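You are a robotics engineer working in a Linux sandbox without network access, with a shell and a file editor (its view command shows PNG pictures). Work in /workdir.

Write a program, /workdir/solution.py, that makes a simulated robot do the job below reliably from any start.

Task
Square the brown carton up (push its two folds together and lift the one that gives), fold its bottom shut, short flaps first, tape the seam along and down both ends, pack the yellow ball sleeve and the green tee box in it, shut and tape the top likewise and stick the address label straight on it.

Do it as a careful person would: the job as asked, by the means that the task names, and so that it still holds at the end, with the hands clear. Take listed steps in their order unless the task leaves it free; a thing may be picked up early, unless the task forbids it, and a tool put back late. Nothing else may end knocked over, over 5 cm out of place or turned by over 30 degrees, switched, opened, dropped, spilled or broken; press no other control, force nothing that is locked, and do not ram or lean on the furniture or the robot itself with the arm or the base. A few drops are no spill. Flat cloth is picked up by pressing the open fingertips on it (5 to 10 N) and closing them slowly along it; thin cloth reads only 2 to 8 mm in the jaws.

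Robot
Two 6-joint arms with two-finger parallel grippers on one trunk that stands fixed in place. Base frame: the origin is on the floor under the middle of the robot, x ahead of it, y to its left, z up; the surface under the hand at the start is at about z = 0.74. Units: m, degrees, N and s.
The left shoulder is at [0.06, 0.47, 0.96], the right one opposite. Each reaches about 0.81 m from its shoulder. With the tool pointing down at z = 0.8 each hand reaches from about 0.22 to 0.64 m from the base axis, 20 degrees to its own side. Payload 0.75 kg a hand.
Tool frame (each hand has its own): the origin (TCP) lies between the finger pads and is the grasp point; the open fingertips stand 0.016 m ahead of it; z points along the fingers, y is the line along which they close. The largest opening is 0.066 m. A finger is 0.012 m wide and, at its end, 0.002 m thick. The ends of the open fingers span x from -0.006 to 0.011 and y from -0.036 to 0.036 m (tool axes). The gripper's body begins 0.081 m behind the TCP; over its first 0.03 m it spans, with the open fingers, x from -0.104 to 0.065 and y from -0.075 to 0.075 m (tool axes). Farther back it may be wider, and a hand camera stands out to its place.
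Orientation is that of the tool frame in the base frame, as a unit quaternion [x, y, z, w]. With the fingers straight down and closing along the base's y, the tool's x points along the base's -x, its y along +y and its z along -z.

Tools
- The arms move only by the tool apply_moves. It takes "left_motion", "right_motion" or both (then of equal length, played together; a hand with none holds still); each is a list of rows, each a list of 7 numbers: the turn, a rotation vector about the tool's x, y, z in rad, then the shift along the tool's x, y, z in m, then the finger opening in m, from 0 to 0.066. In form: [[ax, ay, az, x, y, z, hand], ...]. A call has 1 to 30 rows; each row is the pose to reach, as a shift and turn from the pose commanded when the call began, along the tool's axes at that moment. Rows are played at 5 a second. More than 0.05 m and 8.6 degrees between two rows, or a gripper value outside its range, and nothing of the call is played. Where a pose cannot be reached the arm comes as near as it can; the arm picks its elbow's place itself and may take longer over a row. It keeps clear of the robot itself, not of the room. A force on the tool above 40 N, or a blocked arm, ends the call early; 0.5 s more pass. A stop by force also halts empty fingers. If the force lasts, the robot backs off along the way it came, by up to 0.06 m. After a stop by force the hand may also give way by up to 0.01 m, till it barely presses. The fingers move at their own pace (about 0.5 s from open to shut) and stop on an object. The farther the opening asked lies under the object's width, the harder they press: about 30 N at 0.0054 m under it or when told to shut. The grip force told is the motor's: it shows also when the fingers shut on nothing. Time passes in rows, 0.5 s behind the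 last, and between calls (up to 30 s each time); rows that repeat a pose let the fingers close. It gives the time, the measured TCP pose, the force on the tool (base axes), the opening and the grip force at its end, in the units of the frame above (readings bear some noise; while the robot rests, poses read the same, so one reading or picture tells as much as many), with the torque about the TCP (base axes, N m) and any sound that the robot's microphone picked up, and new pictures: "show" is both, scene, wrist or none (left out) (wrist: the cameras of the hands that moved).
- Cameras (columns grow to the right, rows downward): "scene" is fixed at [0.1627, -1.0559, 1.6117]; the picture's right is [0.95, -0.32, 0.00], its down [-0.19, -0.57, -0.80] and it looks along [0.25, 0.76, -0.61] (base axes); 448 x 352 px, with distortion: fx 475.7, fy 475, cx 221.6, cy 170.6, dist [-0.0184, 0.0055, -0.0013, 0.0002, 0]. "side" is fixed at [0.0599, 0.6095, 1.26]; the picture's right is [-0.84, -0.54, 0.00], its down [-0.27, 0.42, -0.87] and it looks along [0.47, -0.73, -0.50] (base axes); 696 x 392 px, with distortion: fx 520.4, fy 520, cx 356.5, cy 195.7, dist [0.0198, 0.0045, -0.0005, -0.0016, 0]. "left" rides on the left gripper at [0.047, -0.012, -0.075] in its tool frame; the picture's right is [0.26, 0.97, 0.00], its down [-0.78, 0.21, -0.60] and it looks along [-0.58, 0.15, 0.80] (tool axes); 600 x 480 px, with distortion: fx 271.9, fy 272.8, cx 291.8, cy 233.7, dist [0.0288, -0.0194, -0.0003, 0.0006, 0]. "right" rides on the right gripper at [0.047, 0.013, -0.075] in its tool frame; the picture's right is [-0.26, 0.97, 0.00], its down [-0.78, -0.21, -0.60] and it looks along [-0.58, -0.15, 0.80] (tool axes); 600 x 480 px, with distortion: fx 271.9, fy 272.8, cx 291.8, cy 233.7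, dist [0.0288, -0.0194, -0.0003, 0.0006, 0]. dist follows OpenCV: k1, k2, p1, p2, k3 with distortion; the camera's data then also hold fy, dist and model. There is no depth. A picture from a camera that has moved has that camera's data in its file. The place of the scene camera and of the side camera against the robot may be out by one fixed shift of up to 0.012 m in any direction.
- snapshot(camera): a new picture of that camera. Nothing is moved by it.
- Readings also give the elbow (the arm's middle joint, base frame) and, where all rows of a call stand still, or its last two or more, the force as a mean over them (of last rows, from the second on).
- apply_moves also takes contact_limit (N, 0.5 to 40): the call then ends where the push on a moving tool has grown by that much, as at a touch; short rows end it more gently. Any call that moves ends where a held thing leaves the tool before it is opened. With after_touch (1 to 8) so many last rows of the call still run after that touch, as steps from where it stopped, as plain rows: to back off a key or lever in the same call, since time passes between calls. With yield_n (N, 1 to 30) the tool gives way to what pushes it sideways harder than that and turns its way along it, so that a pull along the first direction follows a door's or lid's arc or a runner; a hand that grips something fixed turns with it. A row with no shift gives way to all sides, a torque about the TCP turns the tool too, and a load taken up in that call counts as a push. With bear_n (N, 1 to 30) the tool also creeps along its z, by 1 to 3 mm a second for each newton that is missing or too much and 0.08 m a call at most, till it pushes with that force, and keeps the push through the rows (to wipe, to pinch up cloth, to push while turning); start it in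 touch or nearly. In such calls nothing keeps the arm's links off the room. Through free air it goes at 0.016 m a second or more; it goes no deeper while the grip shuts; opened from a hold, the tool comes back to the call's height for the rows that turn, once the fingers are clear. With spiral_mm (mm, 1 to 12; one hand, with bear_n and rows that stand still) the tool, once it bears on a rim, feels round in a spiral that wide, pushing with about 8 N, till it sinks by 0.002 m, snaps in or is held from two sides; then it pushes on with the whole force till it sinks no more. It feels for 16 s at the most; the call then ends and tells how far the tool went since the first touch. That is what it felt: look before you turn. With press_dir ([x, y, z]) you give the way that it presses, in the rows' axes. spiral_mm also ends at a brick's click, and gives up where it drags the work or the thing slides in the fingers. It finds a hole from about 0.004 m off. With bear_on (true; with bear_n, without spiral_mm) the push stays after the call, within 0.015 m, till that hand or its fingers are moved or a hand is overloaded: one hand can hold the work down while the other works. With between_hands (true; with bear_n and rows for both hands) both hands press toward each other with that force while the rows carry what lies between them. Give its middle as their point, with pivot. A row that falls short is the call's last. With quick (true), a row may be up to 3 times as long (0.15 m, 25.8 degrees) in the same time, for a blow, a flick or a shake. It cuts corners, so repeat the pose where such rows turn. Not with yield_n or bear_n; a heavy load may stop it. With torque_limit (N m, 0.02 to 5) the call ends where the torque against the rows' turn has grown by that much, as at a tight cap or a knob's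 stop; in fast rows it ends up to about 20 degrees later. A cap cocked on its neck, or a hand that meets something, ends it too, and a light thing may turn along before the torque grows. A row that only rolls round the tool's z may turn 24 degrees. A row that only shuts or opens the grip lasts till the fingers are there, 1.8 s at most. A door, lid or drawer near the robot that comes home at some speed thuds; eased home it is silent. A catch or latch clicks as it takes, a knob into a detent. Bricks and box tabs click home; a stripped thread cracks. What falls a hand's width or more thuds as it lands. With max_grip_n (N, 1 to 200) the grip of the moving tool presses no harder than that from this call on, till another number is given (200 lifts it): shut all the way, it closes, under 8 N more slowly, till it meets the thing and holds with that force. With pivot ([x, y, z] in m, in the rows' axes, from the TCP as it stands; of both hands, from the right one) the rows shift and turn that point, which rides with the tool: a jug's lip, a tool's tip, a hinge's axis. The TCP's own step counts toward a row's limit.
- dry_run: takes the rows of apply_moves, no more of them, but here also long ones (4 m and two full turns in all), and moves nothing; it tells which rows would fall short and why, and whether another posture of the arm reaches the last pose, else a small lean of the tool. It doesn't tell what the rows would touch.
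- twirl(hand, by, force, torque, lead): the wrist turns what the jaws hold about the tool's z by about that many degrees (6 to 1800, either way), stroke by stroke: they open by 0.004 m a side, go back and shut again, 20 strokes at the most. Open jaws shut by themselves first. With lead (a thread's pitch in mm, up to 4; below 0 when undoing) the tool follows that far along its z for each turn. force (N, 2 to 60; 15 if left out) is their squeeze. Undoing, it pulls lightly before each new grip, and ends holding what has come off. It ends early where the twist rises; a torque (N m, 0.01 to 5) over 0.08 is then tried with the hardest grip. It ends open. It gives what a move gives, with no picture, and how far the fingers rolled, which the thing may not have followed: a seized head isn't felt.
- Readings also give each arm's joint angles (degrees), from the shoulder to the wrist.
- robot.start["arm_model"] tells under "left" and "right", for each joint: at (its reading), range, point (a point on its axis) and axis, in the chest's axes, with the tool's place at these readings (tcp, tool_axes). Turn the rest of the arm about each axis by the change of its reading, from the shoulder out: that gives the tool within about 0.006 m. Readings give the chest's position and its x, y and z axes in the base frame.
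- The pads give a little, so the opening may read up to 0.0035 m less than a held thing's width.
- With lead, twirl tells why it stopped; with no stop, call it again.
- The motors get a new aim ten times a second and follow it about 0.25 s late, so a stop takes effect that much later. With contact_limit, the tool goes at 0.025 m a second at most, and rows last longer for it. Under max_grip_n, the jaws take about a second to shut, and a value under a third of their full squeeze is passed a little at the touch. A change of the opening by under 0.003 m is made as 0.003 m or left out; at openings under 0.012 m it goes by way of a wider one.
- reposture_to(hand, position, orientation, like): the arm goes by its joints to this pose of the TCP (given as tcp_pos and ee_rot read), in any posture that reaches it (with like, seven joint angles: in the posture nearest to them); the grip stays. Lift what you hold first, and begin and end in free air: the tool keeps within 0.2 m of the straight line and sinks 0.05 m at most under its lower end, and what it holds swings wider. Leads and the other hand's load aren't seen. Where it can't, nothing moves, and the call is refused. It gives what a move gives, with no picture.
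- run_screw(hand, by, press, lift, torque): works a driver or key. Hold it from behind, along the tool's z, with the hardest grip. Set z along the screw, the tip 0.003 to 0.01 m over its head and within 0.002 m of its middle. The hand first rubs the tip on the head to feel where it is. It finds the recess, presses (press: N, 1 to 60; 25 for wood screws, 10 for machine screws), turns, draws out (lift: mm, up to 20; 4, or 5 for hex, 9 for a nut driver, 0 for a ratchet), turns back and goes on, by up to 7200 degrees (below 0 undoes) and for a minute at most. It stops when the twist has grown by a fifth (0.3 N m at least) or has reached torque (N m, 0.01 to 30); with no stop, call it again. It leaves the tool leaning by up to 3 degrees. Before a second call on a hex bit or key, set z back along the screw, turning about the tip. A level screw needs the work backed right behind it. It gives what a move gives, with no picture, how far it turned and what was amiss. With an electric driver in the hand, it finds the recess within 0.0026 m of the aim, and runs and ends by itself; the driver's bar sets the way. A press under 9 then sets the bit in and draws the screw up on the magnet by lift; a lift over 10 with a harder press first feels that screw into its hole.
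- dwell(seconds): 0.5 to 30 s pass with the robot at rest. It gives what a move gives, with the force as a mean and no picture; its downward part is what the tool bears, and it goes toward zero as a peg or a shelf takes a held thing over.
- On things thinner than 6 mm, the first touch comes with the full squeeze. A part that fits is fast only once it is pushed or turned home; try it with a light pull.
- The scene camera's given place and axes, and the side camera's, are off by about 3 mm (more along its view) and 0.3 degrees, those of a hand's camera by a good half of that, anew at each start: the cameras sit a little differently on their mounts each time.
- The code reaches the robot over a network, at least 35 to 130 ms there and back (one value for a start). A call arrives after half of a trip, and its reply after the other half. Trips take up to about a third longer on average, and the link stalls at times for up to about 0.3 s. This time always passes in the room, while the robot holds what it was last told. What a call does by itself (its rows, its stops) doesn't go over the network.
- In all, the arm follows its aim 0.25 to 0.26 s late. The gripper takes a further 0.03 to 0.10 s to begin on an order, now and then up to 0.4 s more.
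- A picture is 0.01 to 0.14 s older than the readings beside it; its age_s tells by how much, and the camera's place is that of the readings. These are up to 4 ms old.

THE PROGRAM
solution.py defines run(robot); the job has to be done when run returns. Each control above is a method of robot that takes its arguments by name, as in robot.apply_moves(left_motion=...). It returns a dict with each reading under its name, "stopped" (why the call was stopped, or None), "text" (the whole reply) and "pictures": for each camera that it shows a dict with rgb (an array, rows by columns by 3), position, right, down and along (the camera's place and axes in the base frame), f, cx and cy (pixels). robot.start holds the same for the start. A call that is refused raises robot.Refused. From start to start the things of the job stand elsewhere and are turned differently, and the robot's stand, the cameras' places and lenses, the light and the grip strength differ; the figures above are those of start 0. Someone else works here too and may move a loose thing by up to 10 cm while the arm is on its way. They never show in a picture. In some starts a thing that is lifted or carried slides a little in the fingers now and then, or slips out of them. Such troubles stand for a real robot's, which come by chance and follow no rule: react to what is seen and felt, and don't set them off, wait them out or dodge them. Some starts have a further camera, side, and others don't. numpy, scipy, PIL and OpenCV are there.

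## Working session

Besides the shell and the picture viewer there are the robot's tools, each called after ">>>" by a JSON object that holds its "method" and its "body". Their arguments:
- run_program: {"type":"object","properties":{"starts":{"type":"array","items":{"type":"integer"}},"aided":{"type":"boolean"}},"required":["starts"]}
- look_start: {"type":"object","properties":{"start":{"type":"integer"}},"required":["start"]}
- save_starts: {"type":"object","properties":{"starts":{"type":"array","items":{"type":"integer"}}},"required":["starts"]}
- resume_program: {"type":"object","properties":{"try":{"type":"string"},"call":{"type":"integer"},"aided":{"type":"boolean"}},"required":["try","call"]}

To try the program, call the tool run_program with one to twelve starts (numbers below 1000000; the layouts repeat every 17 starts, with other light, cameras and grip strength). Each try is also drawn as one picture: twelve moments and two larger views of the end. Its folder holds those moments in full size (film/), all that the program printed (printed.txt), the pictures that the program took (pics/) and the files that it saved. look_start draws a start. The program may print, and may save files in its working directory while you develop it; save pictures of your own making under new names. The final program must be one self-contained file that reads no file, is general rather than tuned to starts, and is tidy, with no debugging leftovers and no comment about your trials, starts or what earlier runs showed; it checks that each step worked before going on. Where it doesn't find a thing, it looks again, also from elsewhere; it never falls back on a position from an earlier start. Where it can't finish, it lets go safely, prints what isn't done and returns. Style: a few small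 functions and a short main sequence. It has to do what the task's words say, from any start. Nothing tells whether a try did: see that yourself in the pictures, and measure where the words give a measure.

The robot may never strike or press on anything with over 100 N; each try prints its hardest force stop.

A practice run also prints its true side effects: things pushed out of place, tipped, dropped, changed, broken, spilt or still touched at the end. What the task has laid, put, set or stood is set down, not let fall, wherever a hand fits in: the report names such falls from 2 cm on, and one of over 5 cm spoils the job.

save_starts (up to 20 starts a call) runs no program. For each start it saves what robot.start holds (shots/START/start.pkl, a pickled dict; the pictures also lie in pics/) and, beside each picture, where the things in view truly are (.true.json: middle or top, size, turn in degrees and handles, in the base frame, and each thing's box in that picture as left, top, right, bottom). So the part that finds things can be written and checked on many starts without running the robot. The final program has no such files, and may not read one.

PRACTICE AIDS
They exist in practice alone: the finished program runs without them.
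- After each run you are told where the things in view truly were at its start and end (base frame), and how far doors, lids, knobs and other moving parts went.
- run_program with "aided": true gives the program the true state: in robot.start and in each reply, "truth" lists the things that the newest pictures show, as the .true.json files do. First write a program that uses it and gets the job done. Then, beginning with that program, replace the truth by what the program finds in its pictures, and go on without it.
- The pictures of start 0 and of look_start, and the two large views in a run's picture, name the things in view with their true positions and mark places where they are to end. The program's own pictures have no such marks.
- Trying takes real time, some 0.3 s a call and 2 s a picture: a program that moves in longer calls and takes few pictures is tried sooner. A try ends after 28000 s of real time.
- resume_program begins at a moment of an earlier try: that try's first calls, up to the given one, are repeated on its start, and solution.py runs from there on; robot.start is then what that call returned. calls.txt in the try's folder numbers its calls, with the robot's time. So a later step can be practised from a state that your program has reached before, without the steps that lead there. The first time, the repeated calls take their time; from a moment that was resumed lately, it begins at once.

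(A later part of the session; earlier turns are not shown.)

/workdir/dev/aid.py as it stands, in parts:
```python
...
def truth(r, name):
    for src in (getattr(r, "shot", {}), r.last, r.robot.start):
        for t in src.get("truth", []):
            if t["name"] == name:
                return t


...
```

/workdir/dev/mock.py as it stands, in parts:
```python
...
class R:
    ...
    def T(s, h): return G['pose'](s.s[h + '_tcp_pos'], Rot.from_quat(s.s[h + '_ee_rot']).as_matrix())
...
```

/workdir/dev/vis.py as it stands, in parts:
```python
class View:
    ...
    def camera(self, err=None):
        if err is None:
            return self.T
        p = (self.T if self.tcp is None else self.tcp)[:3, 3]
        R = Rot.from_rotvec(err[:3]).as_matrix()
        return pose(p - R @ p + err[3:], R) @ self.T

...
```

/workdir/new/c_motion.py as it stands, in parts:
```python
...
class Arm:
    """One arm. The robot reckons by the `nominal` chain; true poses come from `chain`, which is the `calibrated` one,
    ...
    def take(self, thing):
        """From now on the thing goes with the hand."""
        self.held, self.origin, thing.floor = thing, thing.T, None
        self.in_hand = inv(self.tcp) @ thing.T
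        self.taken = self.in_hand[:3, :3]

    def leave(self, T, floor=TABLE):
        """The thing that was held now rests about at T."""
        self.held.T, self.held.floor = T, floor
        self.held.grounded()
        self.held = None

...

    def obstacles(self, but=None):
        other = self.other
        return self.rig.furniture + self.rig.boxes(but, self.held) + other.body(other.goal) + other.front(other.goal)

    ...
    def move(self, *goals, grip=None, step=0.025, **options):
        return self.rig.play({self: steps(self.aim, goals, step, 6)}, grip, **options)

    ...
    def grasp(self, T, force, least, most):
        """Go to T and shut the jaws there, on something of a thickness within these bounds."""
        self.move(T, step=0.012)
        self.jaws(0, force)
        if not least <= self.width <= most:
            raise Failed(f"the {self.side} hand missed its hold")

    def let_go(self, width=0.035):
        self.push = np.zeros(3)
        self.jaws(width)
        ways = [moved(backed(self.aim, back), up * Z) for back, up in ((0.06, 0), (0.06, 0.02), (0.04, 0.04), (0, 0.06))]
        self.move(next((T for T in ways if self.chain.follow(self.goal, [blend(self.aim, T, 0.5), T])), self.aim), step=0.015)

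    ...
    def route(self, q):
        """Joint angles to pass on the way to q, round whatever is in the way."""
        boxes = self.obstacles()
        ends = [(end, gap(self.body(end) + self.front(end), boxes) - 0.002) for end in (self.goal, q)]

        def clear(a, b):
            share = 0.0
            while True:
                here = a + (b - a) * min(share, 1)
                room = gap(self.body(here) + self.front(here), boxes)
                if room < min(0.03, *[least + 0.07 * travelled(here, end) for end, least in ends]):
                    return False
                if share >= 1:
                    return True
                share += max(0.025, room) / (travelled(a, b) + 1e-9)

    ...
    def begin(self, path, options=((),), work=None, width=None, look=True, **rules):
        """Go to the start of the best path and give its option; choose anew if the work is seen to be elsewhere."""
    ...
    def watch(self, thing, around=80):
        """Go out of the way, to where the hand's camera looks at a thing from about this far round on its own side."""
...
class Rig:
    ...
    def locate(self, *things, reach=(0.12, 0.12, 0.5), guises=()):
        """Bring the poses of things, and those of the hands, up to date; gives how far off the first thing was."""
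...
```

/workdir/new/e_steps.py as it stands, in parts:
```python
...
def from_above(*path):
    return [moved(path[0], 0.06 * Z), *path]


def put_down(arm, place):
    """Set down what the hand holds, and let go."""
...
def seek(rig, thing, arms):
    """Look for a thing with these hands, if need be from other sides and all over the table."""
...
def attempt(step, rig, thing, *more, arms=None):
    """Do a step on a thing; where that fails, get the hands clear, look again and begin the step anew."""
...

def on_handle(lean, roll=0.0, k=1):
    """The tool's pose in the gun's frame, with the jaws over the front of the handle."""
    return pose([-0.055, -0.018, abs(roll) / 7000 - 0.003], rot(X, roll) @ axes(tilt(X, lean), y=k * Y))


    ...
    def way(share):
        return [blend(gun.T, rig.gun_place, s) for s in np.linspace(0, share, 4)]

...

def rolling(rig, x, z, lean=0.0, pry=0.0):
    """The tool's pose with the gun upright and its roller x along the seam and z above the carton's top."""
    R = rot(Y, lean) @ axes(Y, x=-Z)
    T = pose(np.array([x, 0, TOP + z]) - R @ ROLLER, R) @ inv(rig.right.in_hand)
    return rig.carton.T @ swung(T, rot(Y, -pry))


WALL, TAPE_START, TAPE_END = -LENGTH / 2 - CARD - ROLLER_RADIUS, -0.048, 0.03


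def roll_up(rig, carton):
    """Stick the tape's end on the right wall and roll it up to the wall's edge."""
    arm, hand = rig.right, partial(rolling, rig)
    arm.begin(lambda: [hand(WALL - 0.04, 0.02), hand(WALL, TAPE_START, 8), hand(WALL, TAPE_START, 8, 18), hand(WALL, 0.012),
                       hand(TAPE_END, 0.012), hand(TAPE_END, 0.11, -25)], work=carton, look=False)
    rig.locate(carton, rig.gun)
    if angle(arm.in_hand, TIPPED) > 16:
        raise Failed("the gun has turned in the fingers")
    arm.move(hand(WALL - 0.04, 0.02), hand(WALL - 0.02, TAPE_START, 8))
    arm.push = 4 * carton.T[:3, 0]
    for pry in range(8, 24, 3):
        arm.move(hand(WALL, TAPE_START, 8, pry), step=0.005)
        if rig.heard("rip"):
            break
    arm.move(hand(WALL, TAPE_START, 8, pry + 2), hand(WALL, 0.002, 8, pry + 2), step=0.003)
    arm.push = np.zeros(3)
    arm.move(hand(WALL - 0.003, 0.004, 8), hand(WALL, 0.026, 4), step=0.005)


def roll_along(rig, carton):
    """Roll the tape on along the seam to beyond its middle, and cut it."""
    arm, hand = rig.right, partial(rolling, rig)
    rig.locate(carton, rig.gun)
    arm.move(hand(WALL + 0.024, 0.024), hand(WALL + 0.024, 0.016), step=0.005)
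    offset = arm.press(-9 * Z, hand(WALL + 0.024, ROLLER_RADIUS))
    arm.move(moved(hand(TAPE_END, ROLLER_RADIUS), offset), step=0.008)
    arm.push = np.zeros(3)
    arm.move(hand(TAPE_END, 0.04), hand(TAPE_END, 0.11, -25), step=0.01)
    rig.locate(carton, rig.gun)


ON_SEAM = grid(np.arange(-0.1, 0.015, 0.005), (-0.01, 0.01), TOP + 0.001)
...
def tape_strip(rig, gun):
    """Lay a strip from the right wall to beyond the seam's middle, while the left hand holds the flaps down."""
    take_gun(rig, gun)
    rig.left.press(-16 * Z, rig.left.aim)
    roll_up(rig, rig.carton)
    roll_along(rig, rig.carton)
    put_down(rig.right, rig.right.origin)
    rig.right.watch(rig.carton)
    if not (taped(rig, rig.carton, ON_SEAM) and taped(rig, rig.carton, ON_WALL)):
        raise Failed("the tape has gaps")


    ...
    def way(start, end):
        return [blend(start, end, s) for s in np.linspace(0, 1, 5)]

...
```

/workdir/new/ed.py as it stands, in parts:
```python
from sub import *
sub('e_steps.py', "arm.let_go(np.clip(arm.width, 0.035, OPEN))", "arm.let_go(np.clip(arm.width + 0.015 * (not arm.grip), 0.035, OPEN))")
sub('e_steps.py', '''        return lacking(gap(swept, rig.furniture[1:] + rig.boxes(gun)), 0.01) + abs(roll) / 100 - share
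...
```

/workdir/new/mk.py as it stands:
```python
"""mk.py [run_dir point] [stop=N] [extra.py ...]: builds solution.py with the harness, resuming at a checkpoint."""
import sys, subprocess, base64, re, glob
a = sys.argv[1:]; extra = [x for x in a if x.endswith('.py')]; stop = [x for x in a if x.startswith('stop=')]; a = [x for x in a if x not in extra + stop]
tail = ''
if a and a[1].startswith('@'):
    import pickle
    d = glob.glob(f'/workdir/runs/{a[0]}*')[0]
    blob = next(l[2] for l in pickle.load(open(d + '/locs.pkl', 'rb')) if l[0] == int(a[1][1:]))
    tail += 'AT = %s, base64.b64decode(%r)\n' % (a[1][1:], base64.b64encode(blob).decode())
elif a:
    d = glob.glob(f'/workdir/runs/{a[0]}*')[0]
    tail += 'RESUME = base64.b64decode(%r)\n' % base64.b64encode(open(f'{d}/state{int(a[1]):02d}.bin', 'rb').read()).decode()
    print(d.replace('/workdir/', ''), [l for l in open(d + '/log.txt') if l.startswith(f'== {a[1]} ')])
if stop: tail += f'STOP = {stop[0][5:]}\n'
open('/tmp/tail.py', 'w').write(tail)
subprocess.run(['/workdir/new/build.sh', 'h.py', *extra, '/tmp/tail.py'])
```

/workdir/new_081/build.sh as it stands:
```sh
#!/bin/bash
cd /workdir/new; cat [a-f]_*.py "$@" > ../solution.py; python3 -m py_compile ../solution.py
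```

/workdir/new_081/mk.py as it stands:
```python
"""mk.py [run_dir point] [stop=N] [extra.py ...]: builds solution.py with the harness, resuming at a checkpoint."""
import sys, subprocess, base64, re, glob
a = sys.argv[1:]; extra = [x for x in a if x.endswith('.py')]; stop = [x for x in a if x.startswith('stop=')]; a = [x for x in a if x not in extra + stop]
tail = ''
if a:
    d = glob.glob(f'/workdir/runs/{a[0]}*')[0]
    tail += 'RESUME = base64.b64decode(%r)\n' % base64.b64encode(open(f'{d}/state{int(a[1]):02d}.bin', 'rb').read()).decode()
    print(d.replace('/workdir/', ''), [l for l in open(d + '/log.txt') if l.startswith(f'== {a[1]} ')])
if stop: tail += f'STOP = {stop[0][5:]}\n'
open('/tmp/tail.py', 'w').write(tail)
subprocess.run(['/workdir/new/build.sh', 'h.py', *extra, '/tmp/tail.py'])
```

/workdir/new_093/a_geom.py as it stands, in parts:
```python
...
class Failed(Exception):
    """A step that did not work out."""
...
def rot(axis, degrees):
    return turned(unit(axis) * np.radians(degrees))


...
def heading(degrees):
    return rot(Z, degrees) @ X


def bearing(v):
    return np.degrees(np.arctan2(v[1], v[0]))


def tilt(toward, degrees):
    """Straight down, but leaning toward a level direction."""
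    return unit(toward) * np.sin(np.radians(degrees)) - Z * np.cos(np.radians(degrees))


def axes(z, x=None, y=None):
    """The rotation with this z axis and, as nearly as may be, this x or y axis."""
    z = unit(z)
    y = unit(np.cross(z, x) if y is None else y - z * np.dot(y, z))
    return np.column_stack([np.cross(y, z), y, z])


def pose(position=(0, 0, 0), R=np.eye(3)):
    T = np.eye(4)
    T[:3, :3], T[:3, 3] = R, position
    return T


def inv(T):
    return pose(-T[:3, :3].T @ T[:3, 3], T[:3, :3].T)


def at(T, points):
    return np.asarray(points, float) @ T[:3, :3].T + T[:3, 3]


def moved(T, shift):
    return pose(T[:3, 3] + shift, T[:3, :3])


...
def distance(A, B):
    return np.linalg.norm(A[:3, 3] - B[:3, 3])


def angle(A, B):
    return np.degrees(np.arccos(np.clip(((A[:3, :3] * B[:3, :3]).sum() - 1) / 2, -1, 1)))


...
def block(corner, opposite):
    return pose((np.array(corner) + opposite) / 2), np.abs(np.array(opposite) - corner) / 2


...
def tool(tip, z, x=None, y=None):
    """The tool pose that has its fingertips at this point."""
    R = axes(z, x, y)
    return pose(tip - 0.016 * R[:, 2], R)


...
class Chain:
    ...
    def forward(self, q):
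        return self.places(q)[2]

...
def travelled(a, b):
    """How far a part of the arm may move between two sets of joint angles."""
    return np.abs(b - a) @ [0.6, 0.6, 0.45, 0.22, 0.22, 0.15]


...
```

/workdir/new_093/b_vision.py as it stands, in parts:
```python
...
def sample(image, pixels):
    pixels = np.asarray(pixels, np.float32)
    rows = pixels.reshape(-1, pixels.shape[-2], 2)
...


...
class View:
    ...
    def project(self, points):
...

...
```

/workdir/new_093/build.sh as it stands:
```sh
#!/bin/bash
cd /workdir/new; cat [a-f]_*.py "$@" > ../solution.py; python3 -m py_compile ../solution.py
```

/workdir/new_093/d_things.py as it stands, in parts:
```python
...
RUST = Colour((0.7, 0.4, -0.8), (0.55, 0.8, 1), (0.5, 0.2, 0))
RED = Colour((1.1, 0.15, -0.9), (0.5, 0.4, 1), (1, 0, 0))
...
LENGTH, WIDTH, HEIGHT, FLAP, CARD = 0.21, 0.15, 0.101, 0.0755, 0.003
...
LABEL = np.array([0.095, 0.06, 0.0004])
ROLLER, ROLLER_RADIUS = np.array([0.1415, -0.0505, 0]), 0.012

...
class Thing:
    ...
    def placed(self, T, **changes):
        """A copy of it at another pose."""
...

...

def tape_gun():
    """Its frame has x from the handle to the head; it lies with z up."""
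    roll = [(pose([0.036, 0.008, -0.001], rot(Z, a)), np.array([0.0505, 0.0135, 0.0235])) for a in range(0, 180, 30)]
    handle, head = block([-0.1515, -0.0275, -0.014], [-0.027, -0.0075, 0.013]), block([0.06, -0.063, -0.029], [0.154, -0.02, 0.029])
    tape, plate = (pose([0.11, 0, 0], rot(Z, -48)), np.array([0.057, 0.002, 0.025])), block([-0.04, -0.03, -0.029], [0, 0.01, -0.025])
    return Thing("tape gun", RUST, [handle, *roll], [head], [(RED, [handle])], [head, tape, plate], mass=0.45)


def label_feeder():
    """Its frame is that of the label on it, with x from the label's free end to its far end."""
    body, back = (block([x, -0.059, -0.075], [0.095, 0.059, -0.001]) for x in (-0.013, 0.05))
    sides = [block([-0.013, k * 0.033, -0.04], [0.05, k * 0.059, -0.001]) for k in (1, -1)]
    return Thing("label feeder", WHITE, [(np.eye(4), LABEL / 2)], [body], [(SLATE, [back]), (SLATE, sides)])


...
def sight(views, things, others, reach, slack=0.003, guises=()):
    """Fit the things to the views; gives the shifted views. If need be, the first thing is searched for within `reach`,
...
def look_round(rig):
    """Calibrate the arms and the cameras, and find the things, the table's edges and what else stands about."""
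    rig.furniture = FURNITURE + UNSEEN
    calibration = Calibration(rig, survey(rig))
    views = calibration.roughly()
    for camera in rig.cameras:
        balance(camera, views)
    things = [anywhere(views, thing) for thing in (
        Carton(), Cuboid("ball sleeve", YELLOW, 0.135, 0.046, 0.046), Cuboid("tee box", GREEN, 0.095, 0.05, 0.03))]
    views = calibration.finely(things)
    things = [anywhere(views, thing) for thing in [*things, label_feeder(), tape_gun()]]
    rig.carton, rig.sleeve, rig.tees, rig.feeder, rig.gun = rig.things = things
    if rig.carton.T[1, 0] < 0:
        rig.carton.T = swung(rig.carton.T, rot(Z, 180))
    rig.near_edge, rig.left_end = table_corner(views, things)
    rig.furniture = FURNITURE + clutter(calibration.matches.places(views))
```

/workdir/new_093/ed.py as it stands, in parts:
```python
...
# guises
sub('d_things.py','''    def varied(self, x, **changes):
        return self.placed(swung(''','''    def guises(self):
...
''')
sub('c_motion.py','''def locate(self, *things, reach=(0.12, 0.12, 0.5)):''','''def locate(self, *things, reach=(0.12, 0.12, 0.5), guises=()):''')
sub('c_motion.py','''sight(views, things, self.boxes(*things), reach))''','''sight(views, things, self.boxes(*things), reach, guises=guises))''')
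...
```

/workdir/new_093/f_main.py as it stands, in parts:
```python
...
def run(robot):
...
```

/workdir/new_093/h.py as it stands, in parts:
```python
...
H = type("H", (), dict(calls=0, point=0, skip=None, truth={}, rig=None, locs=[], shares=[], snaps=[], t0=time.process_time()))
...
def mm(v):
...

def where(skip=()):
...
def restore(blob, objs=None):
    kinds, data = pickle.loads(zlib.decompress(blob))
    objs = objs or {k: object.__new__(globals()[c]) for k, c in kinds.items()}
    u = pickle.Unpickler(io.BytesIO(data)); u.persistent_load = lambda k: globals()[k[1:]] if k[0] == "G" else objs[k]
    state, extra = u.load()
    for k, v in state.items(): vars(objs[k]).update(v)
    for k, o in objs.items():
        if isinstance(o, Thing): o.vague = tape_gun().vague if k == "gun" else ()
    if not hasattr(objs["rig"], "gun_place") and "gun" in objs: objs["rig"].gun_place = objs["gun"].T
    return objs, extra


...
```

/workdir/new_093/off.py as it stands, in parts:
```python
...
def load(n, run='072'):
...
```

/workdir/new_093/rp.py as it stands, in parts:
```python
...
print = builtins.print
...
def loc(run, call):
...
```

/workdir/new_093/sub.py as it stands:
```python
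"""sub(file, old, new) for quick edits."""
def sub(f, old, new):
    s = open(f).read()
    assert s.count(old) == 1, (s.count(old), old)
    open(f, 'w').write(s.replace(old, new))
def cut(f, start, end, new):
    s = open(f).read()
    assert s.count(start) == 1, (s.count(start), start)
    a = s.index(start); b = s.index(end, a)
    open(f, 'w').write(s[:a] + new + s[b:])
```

View /workdir/v/a.png

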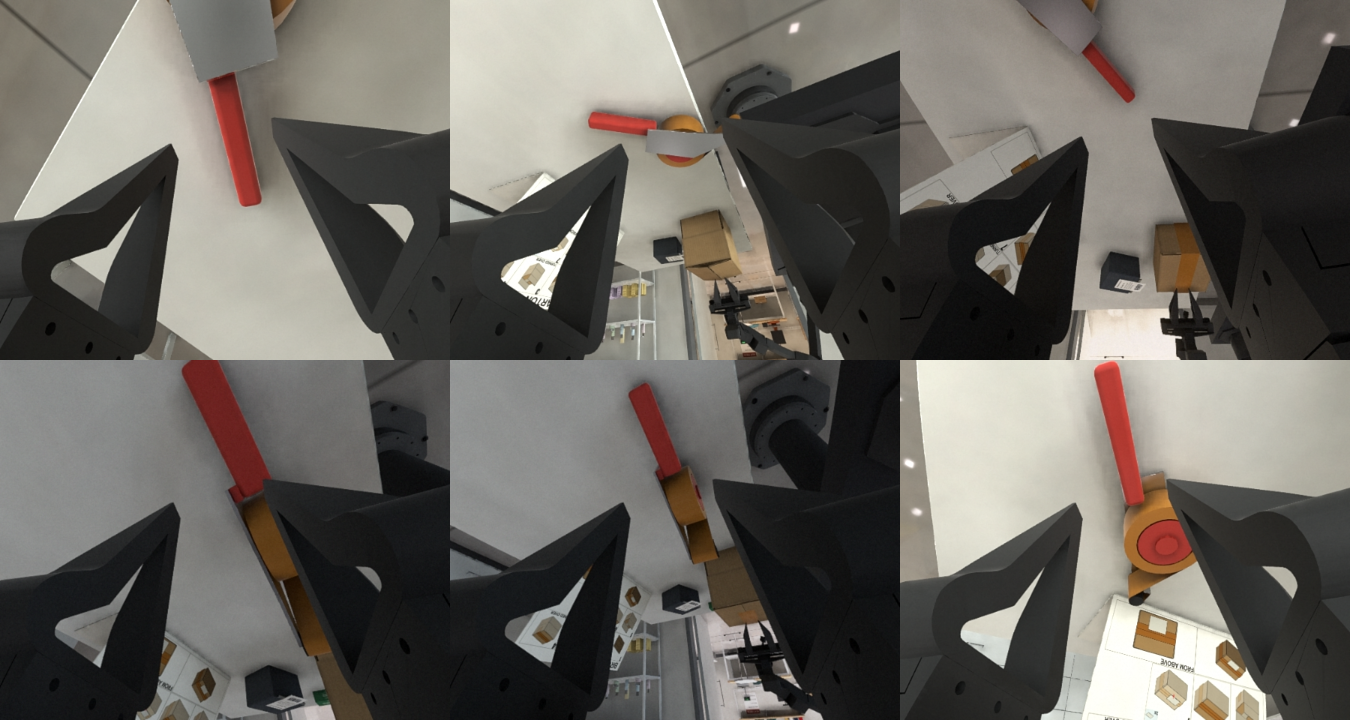

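```bash
cd /workdir/new && cat > t13.py <<'EOF'
from rp import *
def true_pose(t, R):
    return pose(t['centre'], rot(Z, t['yaw']) @ R)
ims=[]
for r,c,R,z,shift in (('104_start57',583,rot(Y,-4.2)@rot(X,180),-0.029,0),('104_start57',587,rot(Y,-4.2)@rot(X,180),-0.029,0),('104_start60',1083,rot(Y,-4.5)@rot(X,180),-0.029,0),('104_start57',497,np.eye(3),0.0,0)):
    rig,views,things,k=loc(r,c); T=true_pose(H.truth['red tape gun'],R)
    print(mm(at(inv(T),H.truth['red tape gun']['handles'][0])))
    v=next(v for v in views if v.camera.name=='right')
    xs,ys=np.meshgrid(np.arange(-170,180,0.5),np.arange(90,-90,-0.5))
    P=at(T,np.stack([xs,ys,0*xs+z*1000],-1).reshape(-1,3)/1000).reshape(*xs.shape,3)
    im=sample(v.rgb,v.project(P)).copy()
    for x in range(-150,180,50): cv2.line(im,((x+170)*2,0),((x+170)*2,359),(0,255,0) if x==0 else (0,120,255),1)
    for y in range(-50,90,50): cv2.line(im,(0,(90-y)*2),(699,(90-y)*2),(0,255,0) if y==0 else (0,120,255),1)
    ims.append(im)
cv2.imwrite('/workdir/v/a.png',np.vstack([np.hstack(ims[:2]),np.hstack(ims[2:])])[...,::-1])
rig,views,things,k=loc('104_start65',649); t=H.truth['red tape gun']
for a in range(-20,21,5): print(a, mm(at(inv(true_pose(t,rot(Y,a)@rot(X,90))),t['handles'][0])))
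EOF
python3 t13.py
```

```text
[-94 -18 -1]
[-94 -18 -1]
[-94 -16 -1]
[-94 -17 0]
-20 [-93 16 1]
-15 [-94 8 1]
-10 [-95 -1 1]
-5 [-94 -9 1]
0 [-93 -17 1]
5 [-91 -25 1]
10 [-89 -33 1]
15 [-85 -40 1]
20 [-82 -48 1]
```

View /workdir/v/a.png

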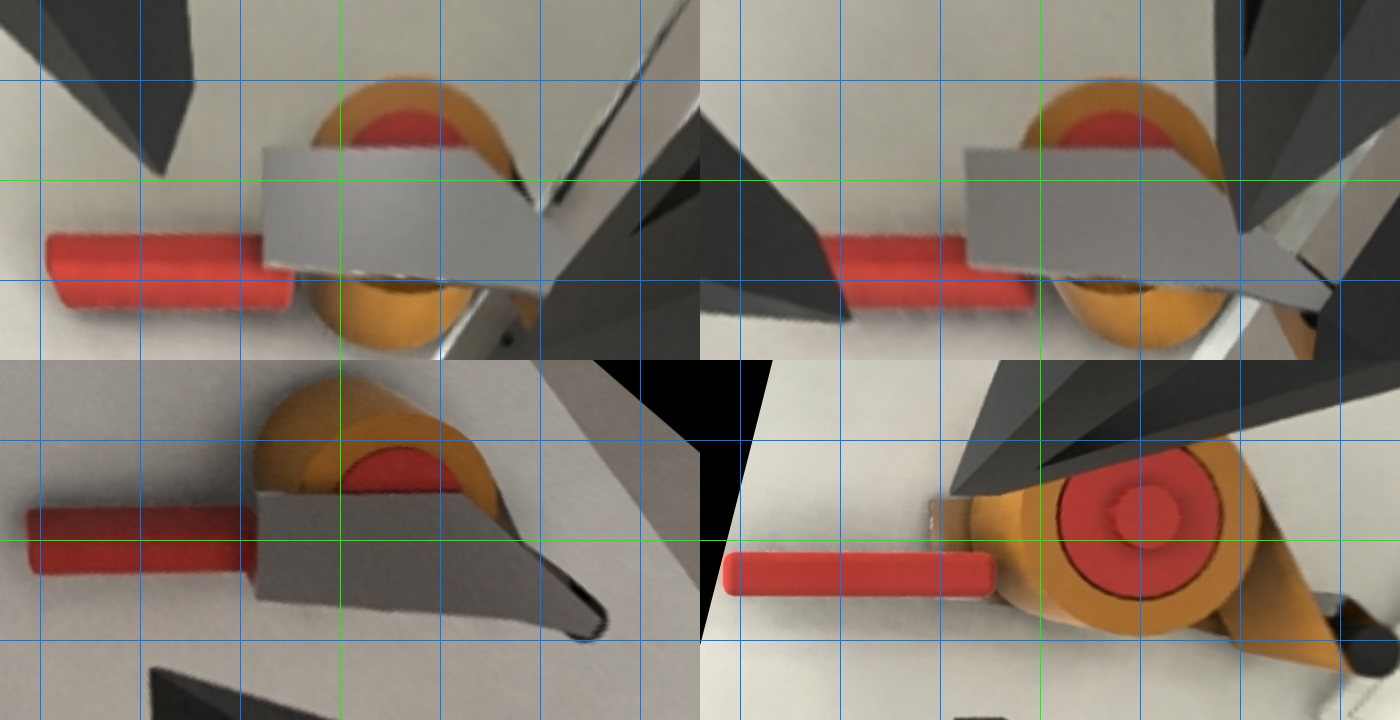

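```bash
cd /workdir/new && cp -r /workdir/new /workdir/new_104 && cat mock.py && python3 - <<'EOF'
from sub import *
cut('d_things.py', 'def tape_gun():', 'def label_feeder():', '''class Gun(Thing):
    """Its frame has x from the handle to the head and z up, while it lies on its plate as it should."""

    def __init__(self):
        roll = [(pose(ROLL, rot(Z, a)), np.array([0.0505, 0.0135, 0.0235])) for a in range(0, 180, 30)]
        handle, head = block([-0.1515, -0.0275, -0.014], [-0.027, -0.0075, 0.013]), block([0.06, -0.063, -0.029], [0.154, -0.02, 0.029])
        tape, plate = (pose([0.11, 0, 0], rot(Z, -48)), np.array([0.057, 0.002, 0.025])), block([-0.039, -0.045, -0.029], [0.08, 0.016, -0.025])
        super().__init__("tape gun", RUST, [handle, *roll], [head], [(RED, [handle])], [head, tape, plate], mass=0.45)

    def guises(self):
        return [self.placed(pose(self.T[:3, 3], rot(Z, bearing(self.T[:, 0])) @ rot(Y, -pitch) @ rot(X, roll)))
                for pitch, roll in ((0, 0), (4.3, 180), (21, -90), (7, 90))]


''')
sub('d_things.py', 'ROLLER, ROLLER_RADIUS = np.array([0.1415, -0.0505, 0]), 0.012', 'ROLL, ROLLER, ROLLER_RADIUS = np.array([0.036, 0.008, -0.001]), np.array([0.1415, -0.0505, 0]), 0.012')
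sub('d_things.py', 'label_feeder(), tape_gun()]', 'label_feeder(), Gun()]')
sub('h.py', '''    for k, o in objs.items():
        if isinstance(o, Thing): o.vague = tape_gun().vague if k == "gun" else ()''', '''    if "gun" in objs: objs["gun"].__class__, objs["gun"].vague = Gun, Gun().vague''')
cut('e_steps.py', 'def on_handle(lean, roll=0.0, k=1):', 'def rolling(', '''def on_handle(lean):
    """The tool's pose in the gun's frame, with the jaws over the front of the handle."""
    return pose([-0.055, -0.018, -0.003], axes(tilt(X, lean), y=Y))


TIPPED = inv(moved(on_handle(38), [-0.006, 0, -0.002]))
HANDLE_END = np.array([-0.13, -0.018, 0])


def tip_over(rig, gun):
    """Push the gun, which stands on an edge, over on to its plate."""
    def path(toward):
        return from_above(*[tool(at(gun.T, ROLL + off * Z) + 0.03 * Z, -Z, x=heading(toward)) for off in (0.05, -0.01)])

    rig.right.move(*path(*rig.right.begin(path, product(range(0, 360, 45)), gun, 0.0)), step=0.008)
    rig.right.shift(0.08 * Z)


def lay_again(rig, gun):
    """Lift the gun by its handle's end, so that it swings down between the pads, and lay it at its place, head first."""
    arm = rig.right

    def hand(T, lean, k, ahead, up):
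        return pose(at(T, HANDLE_END + ahead * X) + up * Z, rot(T[:3, 1], lean) @ axes(-Z, y=k * T[:3, 1]))

    def lifting(*grip):
        return [hand(gun.T, *grip, 0, up) for up in (0.09, 0.006, 0.31)]

    def lowering(lean):
        arc = (0.2, 0.31), (0.2, 0.25), (0.125, 0.247), (0.06, 0.23), (0, 0.195), (0, 0.002)
        return [hand(rig.gun_place, lean, k, *spot) for spot in arc]

    lean, k = arm.begin(lifting, product((-20, 0, 20), (1, -1)), gun, 0.045)
    _, taken, hanging = lifting(lean, k)
    arm.grasp(taken, 200, 0.012, 0.026)
    arm.take(gun)
    arm.move(hanging, step=0.012)
    arm.in_hand = pose(R=hanging[:3, :3].T @ axes(np.cross(gun.T[:3, 1], Z), x=-Z)) @ pose(-HANDLE_END)
    path = lowering(*arm.begin(lowering, product((-40, -20, 0, 20))))
    arm.leave(rig.gun_place)
    arm.move(*path, step=0.01)
    arm.let_go(0.045)


def put_back(rig, gun):
    """Get the gun to lie at its place, also if it has fallen."""
    if rig.right.held:
        put_down(rig.right, rig.gun_place)
    for _ in range(4):
        if distance(gun.T, rig.gun_place) < 0.03 and angle(gun.T, rig.gun_place) < 12:
            return
        (lay_again if abs(gun.T[2, 2]) > 0.5 else tip_over)(rig, gun)
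        seek(rig, gun, [rig.right])
    raise Failed("the gun does not get back to its place")


def take_gun(rig, gun):
    """Take the gun by its handle; as it is lifted, it tips till the handle's end bears on the hand.

    Its place is where it first lay, or where someone else has put it since."""
    arm = rig.right

    def path(lean, glance):
        return [gun.T @ on_handle(glance) @ pose([0.035, 0, -0.153]), moved(gun.T @ on_handle(lean), 0.1 * Z), gun.T @ on_handle(lean)]

    put_back(rig, gun)
    _, above, taken = path(*arm.begin(path, product((34, 26, 18, 10), (0, 25)), gun, 0.045, margin=0.002,
                                      dislike=lambda lean, glance: glance / 25 - lean / 40))
    arm.move(above)
    if distance(gun.T, rig.gun_place) > 0.035:
        rig.gun_place = gun.T
    arm.grasp(taken, 200, 0.012, 0.026)
    arm.take(gun)
    arm.origin, arm.in_hand = rig.gun_place, TIPPED
    arm.move(moved(taken, 0.12 * Z), step=0.01)


''')
sub('e_steps.py', '''WALL, TAPE_START, TAPE_END = -LENGTH / 2 - CARD - ROLLER_RADIUS, -0.048, 0.03
''', '''WALL, TAPE_START, TAPE_END = -LENGTH / 2 - CARD - ROLLER_RADIUS, -0.048, 0.03
CLEAR = WALL - 0.15, 0.03
''')
sub('e_steps.py', '''    arm.begin(lambda: [hand(WALL - 0.04, 0.02), hand(WALL, TAPE_START, 8), hand(WALL, TAPE_START, 8, 18), hand(WALL, 0.012),
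                       hand(TAPE_END, 0.012), hand(TAPE_END, 0.11, -25)], work=carton, look=False)
''', '''    arm.begin(lambda: [hand(*CLEAR), hand(WALL, TAPE_START, 8), hand(WALL, TAPE_START, 8, 18), hand(WALL, 0.012),
                       hand(TAPE_END, 0.012), hand(TAPE_END, 0.11, -25)], work=carton, look=False)
    arm.move(hand(WALL - 0.04, 0.02))
''')
sub('e_steps.py', '''    arm.move(hand(TAPE_END, 0.04), hand(TAPE_END, 0.11, -25), step=0.01)
    rig.locate(carton, rig.gun)
''', '''    arm.move(hand(TAPE_END, 0.04), hand(TAPE_END, 0.11, -25), step=0.01)
    rig.locate(carton, rig.gun)
    arm.move(hand(WALL - 0.04, 0.07), hand(*CLEAR))
''')
sub('e_steps.py', '''    put_down(rig.right, rig.right.origin)
    rig.right.watch(rig.carton)
''', '''    try:
        attempt(put_back, rig, gun, arms=[rig.right])
    except Failed as why:
        print(f"The tape gun is not back at its place, as {why}.")
    rig.right.watch(rig.carton)
''')
sub('c_motion.py', '''                if room < min(0.03, *[least + 0.07 * travelled(here, end) for end, least in ends]):
''', '''                if room < min(0.03, *[least + 0.07 * travelled(here, end) for end, least in ends]) or self.overturns(here):
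''')
sub('c_motion.py', '''    def obstacles(self, but=None):''', '''    def overturns(self, q):
        """Whether a heavy load is face down at these joint angles; it would then swing round between the pads."""
        return self.held and self.held.mass and (self.chain.forward(q) @ self.in_hand)[2, 2] < -0.2

    def obstacles(self, but=None):''')
EOF
grep -n "tape_gun" *.py
```

```text
"""mock.py [-v] layouts...: kinematics-only run of the code base."""
import sys, os, pickle, glob, time, subprocess
V = '-v' in sys.argv; args = [a for a in sys.argv[1:] if a != '-v']
if len(args) > 1:
    from concurrent.futures import ThreadPoolExecutor
    for o in ThreadPoolExecutor(2).map(lambda a: subprocess.run([sys.executable, __file__, a] + ['-v'] * V, capture_output=True, text=True, env=dict(os.environ, OMP_NUM_THREADS='1', OPENBLAS_NUM_THREADS='1')), args): print(o.stdout + o.stderr[-800:], end='', flush=True)
    sys.exit()
n = int(args[0]); os.makedirs(f'/tmp/mock{n}', exist_ok=True); os.chdir(f'/tmp/mock{n}')
for f in sorted(glob.glob('/workdir/new/[a-f]_*.py')) + ['/workdir/new/h.py']: exec(compile(open(f).read(), f, 'exec'))
MOCK, VERBOSE = True, V
st = pickle.load(open(f'/workdir/shots/{n}/start.pkl', 'rb'))
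class R:
    class Refused(Exception): pass
    def __init__(s): s.start = st; s.s = dict(st, stopped=None, text=''); s.q = {h: np.radians(np.delete(st[h + '_joint angles'], 2)) for h in SIDES}
    def out(s, dt):
        s.s = dict(s.s, time=s.s['time'] + dt, **{h + '_joint angles': np.insert(np.degrees(q), 2, 0) for h, q in s.q.items()}); return s.s
    def apply_moves(s, **k):
        for h in SIDES:
            if h + '_motion' in k:
                c = Chain(h); T = c.forward(s.q[h]); rows = k[h + '_motion']
                s.q[h] = c.follow(s.q[h], [T @ pose(w[3:6], turned(w[:3])) for w in rows])[-1]; s.s[h + '_width'] = rows[-1][6] or (0.006 if k.get('max_grip_n') == 10 else getattr(s, 'w', 0))
        return s.out(0.5 + len(rows) / 5)
    def reposture_to(s, hand, position, orientation, like): s.q[hand] = np.radians(np.delete(like, 2)); return s.out(2)
    def dwell(s, seconds): return s.out(seconds)
robot = R()
Chain.lag = lambda *a: 0
Rig.locate = lambda *a, **k: 0.0
Rig.redder = lambda *a: float(sys._getframe(2).f_code.co_name != "flip")
_grasp0 = Arm.grasp
def _mg(arm, T, force, least, most):
    robot.w = max((least + most) / 2, 0); _grasp0(arm, T, force, least, most); robot.w = 0
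Arm.grasp = _mg
def look_round(rig):
    Ts, (rig.near_edge, rig.left_end), rig.furniture = pickle.load(open('/workdir/new/layouts.pkl', 'rb'))[n]
    things = [Carton(), Cuboid("ball sleeve", YELLOW, 0.135, 0.046, 0.046), Cuboid("tee box", GREEN, 0.095, 0.05, 0.03), label_feeder(), tape_gun()]
    rig.carton, rig.sleeve, rig.tees, rig.feeder, rig.gun = rig.things = [t.placed(T) for t, T in zip(things, Ts)]
    for a in rig.arms: a.repose(HOME)
run(robot)
builtins.print(f'--- layout {n}\n' + ''.join(l for l in open('log.txt') if V or not l.startswith(('==', '   ', 'edges')) or l.startswith(('    ', '   why'))), end='')
mock.py:35:    things = [Carton(), Cuboid("ball sleeve", YELLOW, 0.135, 0.046, 0.046), Cuboid("tee box", GREEN, 0.095, 0.05, 0.03), label_feeder(), tape_gun()]
t7.py:20:    g=tape_gun(); g.T=G; f=feeder(np.zeros(6))[1][0]
```

```bash
cd /workdir/new && python3 - <<'EOF'
from sub import *
cut('c_motion.py', '    def overturns(self, q):', '    def obstacles(self', '''    def facing(self, q):
        """From 1, if a heavy load is face up at these joint angles, to -1 if it is face down."""
        return (self.chain.forward(q) @ self.in_hand)[2, 2] if self.held and self.held.mass else 1

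''')
sub('c_motion.py', ' or self.overturns(here):', ' or self.facing(here) < facing:')
sub('c_motion.py', '''        """Joint angles to pass on the way to q, round whatever is in the way."""
        boxes = self.obstacles()
''', '''        """Joint angles to pass on the way to q, round whatever is in the way, and without overturning the load."""
        boxes, facing = self.obstacles(), min(0, self.facing(self.goal), self.facing(q)) - 0.15
''')
sub('mock.py', 'tape_gun()', 'Gun()')
sub('mock.py', 'run(robot)\n', '''_route = Arm.route
def _rt(arm, q):
    r = _route(arm, q)
    if len(r) > 1 and arm.held and arm.held.mass: print('  detour with gun', where(('_rt', 'travel')), len(r))
    return r
Arm.route = _rt
run(robot)
''')
EOF
timeout 570 python3 mock.py 0 1 2 3 4 5 6 7 8 9 | grep -v "why\|places"
```

```text
--- layout 0
DONE #633 t=1061 cpu=66
--- layout 1
DONE #634 t=1070 cpu=74
--- layout 2
  l pack/pick cost 1.23 [1, 29, 180] [ 11  20 112 -15  20  23]
DONE #594 t=991 cpu=69
--- layout 3
  r stand_up/carry cost 1.49 [22, -20, 1] [  71    7  146 -140   47   80]
DONE #622 t=1042 cpu=71
--- layout 4
  r stand_up/carry cost 1.40 [22, -20, 1] [ 90  19 125 -94  61  59]
  l pack/pick cost 1.23 [1, 29, 180] [ 11  20 112 -15  20  23]
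DONE #614 t=1028 cpu=73
--- layout 5
  r stand_up/carry cost 1.32 [22, -10, 1] [104   1 153 -87  67  66]
DONE #611 t=1023 cpu=69
--- layout 6
  l park/pick cost 1.75 [-0.5, 45.0, 0.0, 0.02] [  32   52   65   51   64 -103]
DONE #638 t=1076 cpu=74
--- layout 7
  r stand_up/carry cost 1.39 [22, -20, 1] [ 90  17 129 -87  67  60]
  l pack/pick cost 1.23 [1, 29, 180] [ 11  20 112 -15  20  23]
DONE #587 t=976 cpu=66
--- layout 8
  r stand_up/carry cost 1.46 [22, -20, 1] [  76    6  147 -134   49   78]
DONE #612 t=1026 cpu=77
--- layout 9
  l slide/drag cost 1.18 [0.14, -0.03, 30.0, -45.0] [ 61  53  55 -12  43  22]
DONE #608 t=1017 cpu=67
```

```bash
cd /workdir/new && cat > t14.py <<'EOF'
from rp import *
import re, time, sys
_refine=refine
def refine(*a):
    out=_refine(*a); H.shares.append(round(float(out[2]),2)); return out
for r,calls in (('104_start57',(518,525,532,538,545,569,576,583,587,591,595)),('104_start60',(1079,1083,1088,1092,1097)),('104_start65',(628,634,641,649,656))):
    for c in calls:
        rig,views,things,k=loc(r,c); gun=rig.gun; H.shares=[]; t=time.time()
        try: sight(views,[gun],rig.boxes(gun),k.get('reach',(0.12,0.12,0.5)),guises=gun.guises()); ok='ok'
        except Failed: ok='LOST'
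        tr=H.truth['red tape gun']
        print(r,c,k.get('reach'),ok,H.shares,[v.camera.name[:2] for v in views],mm(gun.T[:3,3]-tr['centre']),'yaw %.0f vs %.0f'%(bearing(gun.T[:,0]),tr['yaw']),gun.T[2,:3].round(1),'%.0fs'%(time.time()-t),flush=True)
EOF
python3 t14.py
```

```text
104_start57 518 (0.12, 0.12, 0.8) LOST [] ['sc', 'ri', 'le', 'si'] [-81 139 -167] yaw 39 vs 101 [0. 0. 1.] 2s
104_start57 525 (0.3, 0.3, 3.141592653589793) LOST [] ['sc', 'ri', 'le', 'si'] [-81 139 -167] yaw 39 vs 101 [0. 0. 1.] 3s
104_start57 532 (0.3, 0.3, 3.141592653589793) ok [] ['sc', 'ri', 'le', 'si'] [-109 -157 -172] yaw 161 vs 101 [ 0.1  0.  -1. ] 3s
104_start57 538 (0.21, 0.21, 3.141592653589793) ok [] ['sc', 'ri', 'le', 'si'] [-115 -168 -172] yaw 144 vs 101 [ 0.1  0.  -1. ] 2s
104_start57 545 (0.21, 0.21, 3.141592653589793) ok [] ['sc', 'ri', 'le', 'si'] [-50 403 -172] yaw 77 vs 101 [ 0.1  0.  -1. ] 2s
104_start57 569 (0.21, 0.21, 3.141592653589793) ok [] ['sc', 'ri', 'le'] [-2 -0 -3] yaw 144 vs 146 [ 0.1  0.  -1. ] 1s
104_start57 576 None ok [] ['ri', 'si'] [-3 -3 -3] yaw 146 vs 146 [ 0.1  0.  -1. ] 1s
104_start57 583 (0.12, 0.12, 0.8) ok [] ['ri', 'si'] [-5 -5 -3] yaw 147 vs 146 [ 0.1  0.  -1. ] 1s
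104_start57 587 (0.3, 0.3, 3.141592653589793) ok [] ['ri', 'si'] [-0 -2 -3] yaw 144 vs 146 [ 0.1  0.  -1. ] 1s
104_start57 591 (0.3, 0.3, 3.141592653589793) ok [] ['ri', 'si'] [-2 -3 -3] yaw 145 vs 146 [ 0.1  0.  -1. ] 1s
104_start57 595 (0.21, 0.21, 3.141592653589793) ok [] ['ri', 'si'] [156 -127 2] yaw -37 vs 146 [0. 0. 1.] 1s
104_start60 1079 (0.12, 0.12, 0.8) ok [] ['ri', 'le', 'si'] [-2 -2 -3] yaw -53 vs -52 [ 0.1  0.  -1. ] 2s
104_start60 1083 (0.3, 0.3, 3.141592653589793) ok [] ['ri', 'si'] [-4 -0 -3] yaw -53 vs -52 [ 0.1  0.  -1. ] 1s
104_start60 1088 (0.3, 0.3, 3.141592653589793) ok [] ['sc', 'ri', 'si'] [-1 -2 -3] yaw -54 vs -52 [ 0.1  0.  -1. ] 2s
104_start60 1092 (0.21, 0.21, 3.141592653589793) ok [] ['ri', 'si'] [-3 -1 -3] yaw -54 vs -52 [ 0.1  0.  -1. ] 1s
104_start60 1097 (0.21, 0.21, 3.141592653589793) ok [] ['ri', 'le', 'si'] [-5 -4 -3] yaw -55 vs -52 [ 0.1  0.  -1. ] 2s
104_start65 628 (0.12, 0.12, 0.8) LOST [] ['sc', 'ri', 'le', 'si'] [-25 230 -20] yaw 24 vs 89 [0. 0. 1.] 2s
104_start65 634 (0.3, 0.3, 3.141592653589793) ok [] ['sc', 'ri', 'le', 'si'] [-1 -5 -2] yaw 91 vs 89 [ 0.4 -0.9  0. ] 2s
104_start65 641 (0.3, 0.3, 3.141592653589793) ok [] ['sc', 'ri', 'le', 'si'] [-2 -5 -2] yaw 91 vs 89 [ 0.4 -0.9  0. ] 2s
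104_start65 649 None ok [] ['sc', 'ri', 'le', 'si'] [-1 -4 -2] yaw 89 vs 89 [ 0.4 -0.9  0. ] 3s
104_start65 656 (0.12, 0.12, 0.8) ok [] ['ri', 'le', 'si'] [0 -4 -2] yaw 90 vs 89 [ 0.4 -0.9  0. ] 2s
```

```bash
cd /workdir/new && sed -i 's/^for r,calls/import rp; rp.refine=refine\nfor r,calls/; s/mm(gun.T\[:3,3\]-tr\[.centre.\])/mm(gun.T[:2,3])/; s/k.get(.reach.),ok/ok/' t14.py && sed -i 's/(518,525,532,538,545,569,576,583,587,591,595)/(525,532,538,545,552,558,564,569,595,602,610,615,620,625,630)/; s/(1079,1083,1088,1092,1097)/(1079,1103,1108,1115,1121,1133)/; s/(628,634,641,649,656)/(634,641)/' t14.py && python3 t14.py
```

```text
104_start57 525 LOST [0.0, 0.36, 0.35, 0.27, 0.03, 0.0, 0.47, 0.38] ['sc', 'ri', 'le', 'si'] [363 -305] yaw 39 vs 101 [0. 0. 1.] 3s
104_start57 532 ok [0.0, 0.46, 0.32, 0.69, 0.57, 0.13, 0.32, 0.27] ['sc', 'ri', 'le', 'si'] [333 -606] yaw 154 vs 101 [ 0.1  0.  -1. ] 2s
104_start57 538 ok [0.03, 0.1, 0.2, 0.66, 0.0, 0.0, 0.15, 0.18] ['sc', 'ri', 'le', 'si'] [329 -612] yaw 144 vs 101 [ 0.1  0.  -1. ] 2s
104_start57 545 LOST [0.0, 0.0, 0.1, 0.0, 0.07, 0.0, 0.2, 0.1] ['sc', 'ri', 'le', 'si'] [350 -150] yaw 39 vs 101 [0. 0. 1.] 2s
104_start57 552 ok [0.0, 0.5, 0.44, 0.72, 0.6, 0.0, 0.34, 0.46] ['sc', 'ri', 'le', 'si'] [332 -608] yaw 148 vs 101 [ 0.1  0.  -1. ] 2s
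104_start57 558 LOST [0.0, 0.13, 0.1, 0.0, 0.0, 0.0, 0.1, 0.3] ['sc', 'ri', 'le', 'si'] [550 -150] yaw 39 vs 101 [0. 0. 1.] 2s
104_start57 564 ok [0.02, 0.22, 0.3, 0.74, 0.31, 0.18, 0.22, 0.2] ['ri', 'le', 'si'] [326 -617] yaw 147 vs 101 [ 0.1  0.  -1. ] 2s
104_start57 569 ok [0.0, 0.0, 0.95] ['sc', 'ri', 'le'] [306 -646] yaw 145 vs 146 [0. 0. 1.] 1s
104_start57 595 ok [0.36, 0.15, 0.3, 0.74, 0.28, 0.47, 0.68, 0.26] ['ri', 'si'] [326 -617] yaw 147 vs 146 [ 0.1  0.  -1. ] 1s
104_start57 602 ok [0.66, 0.03, 0.03, 0.0, 0.07, 0.3, 0.0, 0.03] ['ri', 'le'] [492 -728] yaw -34 vs 146 [0. 0. 1.] 1s
104_start57 610 LOST [0.32, 0.4, 0.22, 0.11, 0.13, 0.1, 0.48, 0.02] ['ri', 'le', 'si'] [488 -733] yaw -34 vs 146 [0. 0. 1.] 2s
104_start57 615 LOST [0.41, 0.39, 0.32, 0.32, 0.21, 0.41, 0.38, 0.4] ['ri', 'le', 'si'] [488 -733] yaw -34 vs 146 [0. 0. 1.] 2s
104_start57 620 ok [0.32, 0.42, 0.42, 0.7, 0.09, 0.07, 0.39, 0.41] ['ri', 'le', 'si'] [328 -617] yaw 146 vs 146 [ 0.1  0.  -1. ] 2s
104_start57 625 ok [0.0, 0.2, 0.0, 0.97] ['sc', 'ri', 'le'] [331 -614] yaw 144 vs 146 [ 0.1  0.  -1. ] 1s
104_start57 630 ok [0.21, 0.18, 0.28, 0.72, 0.29, 0.36, 0.31, 0.19] ['ri', 'le', 'si'] [328 -619] yaw 147 vs 146 [ 0.1  0.  -1. ] 2s
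104_start60 1079 ok [0.0, 0.0, 0.32, 0.81, 0.26, 0.03, 0.3, 0.3] ['ri', 'le', 'si'] [577 -679] yaw -53 vs -52 [ 0.1  0.  -1. ] 2s
104_start60 1103 ok [0.0, 0.41, 0.0, 0.91, 0.63, 0.12, 0.0, 0.0] ['sc', 'ri', 'le', 'si'] [579 -671] yaw -54 vs -52 [ 0.1  0.  -1. ] 2s
104_start60 1108 ok [0.0, 0.46, 0.47, 0.92] ['ri', 'le', 'si'] [580 -672] yaw -55 vs -52 [ 0.1  0.  -1. ] 1s
104_start60 1115 LOST [0.02, 0.0, 0.0, 0.0, 0.0, 0.33, 0.0, 0.0] ['sc', 'ri', 'le', 'si'] [550 -150] yaw 19 vs -53 [0. 0. 1.] 2s
104_start60 1121 LOST [0.15, 0.0, 0.0, 0.0, 0.0, 0.24, 0.0, 0.0] ['sc', 'ri', 'le', 'si'] [350 -150] yaw 19 vs -53 [0. 0. 1.] 2s
104_start60 1133 LOST [0.02, 0.0, 0.0, 0.0, 0.0, 0.34, 0.0, 0.0] ['sc', 'ri', 'si'] [350 100] yaw 19 vs -53 [0. 0. 1.] 2s
104_start65 634 ok [0.0, 0.53, 0.51, 0.3, 0.92, 0.5, 0.49, 0.5] ['sc', 'ri', 'le', 'si'] [437 -481] yaw 91 vs 89 [ 0.4 -0.9  0. ] 3s
104_start65 641 ok [0.0, 0.3, 0.29, 0.32, 0.93] ['sc', 'ri', 'le', 'si'] [436 -481] yaw 92 vs 89 [ 0.4 -0.9  0. ] 2s
```

```bash
cd /workdir/new && cat > x1.py <<'EOF'


def job(rig):
    seek(rig, rig.gun, [rig.right])
    attempt(tape_strip, rig, rig.gun, arms=[rig.right])
    print("OK", H.calls)
EOF
python3 mk.py 104_start57 @518 x1.py
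```

```text
(no output)
```

>>> {"method": "resume_program", "body": {"try": "runs/104_start57", "call": 518, "aided": true}}

```text
start 57: the program ran to its end; ended at 783 s after 122 calls; force stops 0; side effects: mail gun on the floor; mail carton back bottom is still touched; mail carton front bottom is still touched; picture: runs/105_start57/film.png
truly, at the start (base frame, m): brown carton middle [0.478, -0.213, 0.742], turned -112.0 degrees; yellow ball sleeve middle [0.314, 0.039, 0.763], turned -45.0 degrees; brown carton inside top [0.437, -0.196, 0.818], turned -112.0 degrees; green tee box middle [0.459, 0.028, 0.755], turned 68.0 degrees; address label middle [0.562, -0.001, 0.815], turned -99.0 degrees; brown carton back bottom flap middle [0.339, -0.318, 0.751], turned to 0.0 degrees (shut 90.0, open 0.0); brown carton front bottom flap middle [0.396, -0.179, 0.742], turned to 0.0 degrees (shut 90.0, open 0.0); brown carton right bottom flap middle [0.332, -0.348, 0.744], turned to -0.0 degrees (shut 90.0, open 0.0); brown carton left bottom flap middle [0.41, -0.153, 0.748], turned to 0.0 degrees (shut 90.0, open 0.0); brown carton back wall middle [0.422, -0.352, 0.751], turned to 178.0 degrees (shut 90.0, open 0.0); brown carton right wall middle [0.41, -0.38, 0.744], turned to 2.0 degrees (shut 90.0, open 0.0); brown carton left wall middle [0.489, -0.185, 0.748], turned to 2.0 degrees (shut 90.0, open 0.0); brown carton back top flap middle [0.504, -0.385, 0.751], turned to 0.0 degrees (shut 90.0, open 0.0); brown carton right top flap middle [0.489, -0.411, 0.744], turned to -0.0 degrees (shut 90.0, open 0.0); brown carton front top flap middle [0.56, -0.246, 0.742], turned to 0.0 degrees (shut 90.0, open 0.0); brown carton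 left top flap middle [0.568, -0.217, 0.748], turned to 0.0 degrees (shut 90.0, open 0.0)
truly, at the end (base frame, m): brown carton middle [0.311, -0.093, 0.866], turned -89.0 degrees; yellow ball sleeve middle [0.495, 0.314, 0.763], turned 0.0 degrees; brown carton inside top [0.387, -0.092, 0.911], turned -89.0 degrees; green tee box middle [0.524, 0.226, 0.755], turned 179.0 degrees; address label middle [0.562, 0.0, 0.815], turned -100.0 degrees; brown carton left bottom flap middle [0.387, -0.023, 0.914], turned to 89.2 degrees (shut 90.0, open 0.0); brown carton left wall middle [0.386, 0.016, 0.866], turned to 90.3 degrees (shut 90.0, open 0.0); brown carton back bottom flap middle [0.426, -0.09, 0.923], turned to 81.8 degrees (shut 90.0, open 0.0); brown carton front bottom flap middle [0.349, -0.092, 0.922], turned to 82.8 degrees (shut 90.0, open 0.0); brown carton back wall middle [0.464, -0.09, 0.866], turned to 89.7 degrees (shut 90.0, open 0.0); brown carton right bottom flap middle [0.388, -0.16, 0.912], turned to 91.6 degrees (shut 90.0, open 0.0); brown carton left top flap middle [0.386, 0.016, 0.782], turned to -0.0 degrees (shut 90.0, open 0.0); brown carton back top flap middle [0.463, -0.09, 0.778], turned to 1.3 degrees (shut 90.0, open 0.0); brown carton right wall middle [0.389, -0.198, 0.866], turned to 90.3 degrees (shut 90.0, open 0.0); brown carton front top flap middle [0.311, -0.093, 0.778], turned to 0.2 degrees (shut 90.0, open 0.0); brown carton right top flap middle [0.389, -0.197, 0.782], turned to 1.4 degrees (shut 90.0, open 0.0)
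truly, parts that move: brown carton back bottom flap turns from 90 (shut) to 0 (open) degrees: 0 at the start, -1.7 to 90.3 on the way, 81.8 at the end; brown carton front bottom flap turns from 90 (shut) to 0 (open) degrees: 0 at the start, -1 to 90.3 on the way, 82.8 at the end; brown carton right bottom flap turns from 90 (shut) to 0 (open) degrees: -0 at the start, -0 to 172 on the way, 91.6 at the end; brown carton left bottom flap turns from 90 (shut) to 0 (open) degrees: 0 at the start, -3.7 to 98.1 on the way, 89.2 at the end; brown carton back wall turns from 90 (shut) to 0 (open) degrees: 178 at the start, 45.4 to 178 on the way, 89.7 at the end; brown carton right wall turns from 90 (shut) to 0 (open) degrees: 2 at the start, 2 to 134.6 on the way, 90.3 at the end; brown carton left wall turns from 90 (shut) to 0 (open) degrees: 2 at the start, 2 to 134.6 on the way, 90.3 at the end; brown carton back top flap turns from 90 (shut) to 0 (open) degrees: 0 at the start, -0.1 to 1.7 on the way, 1.3 at the end
```

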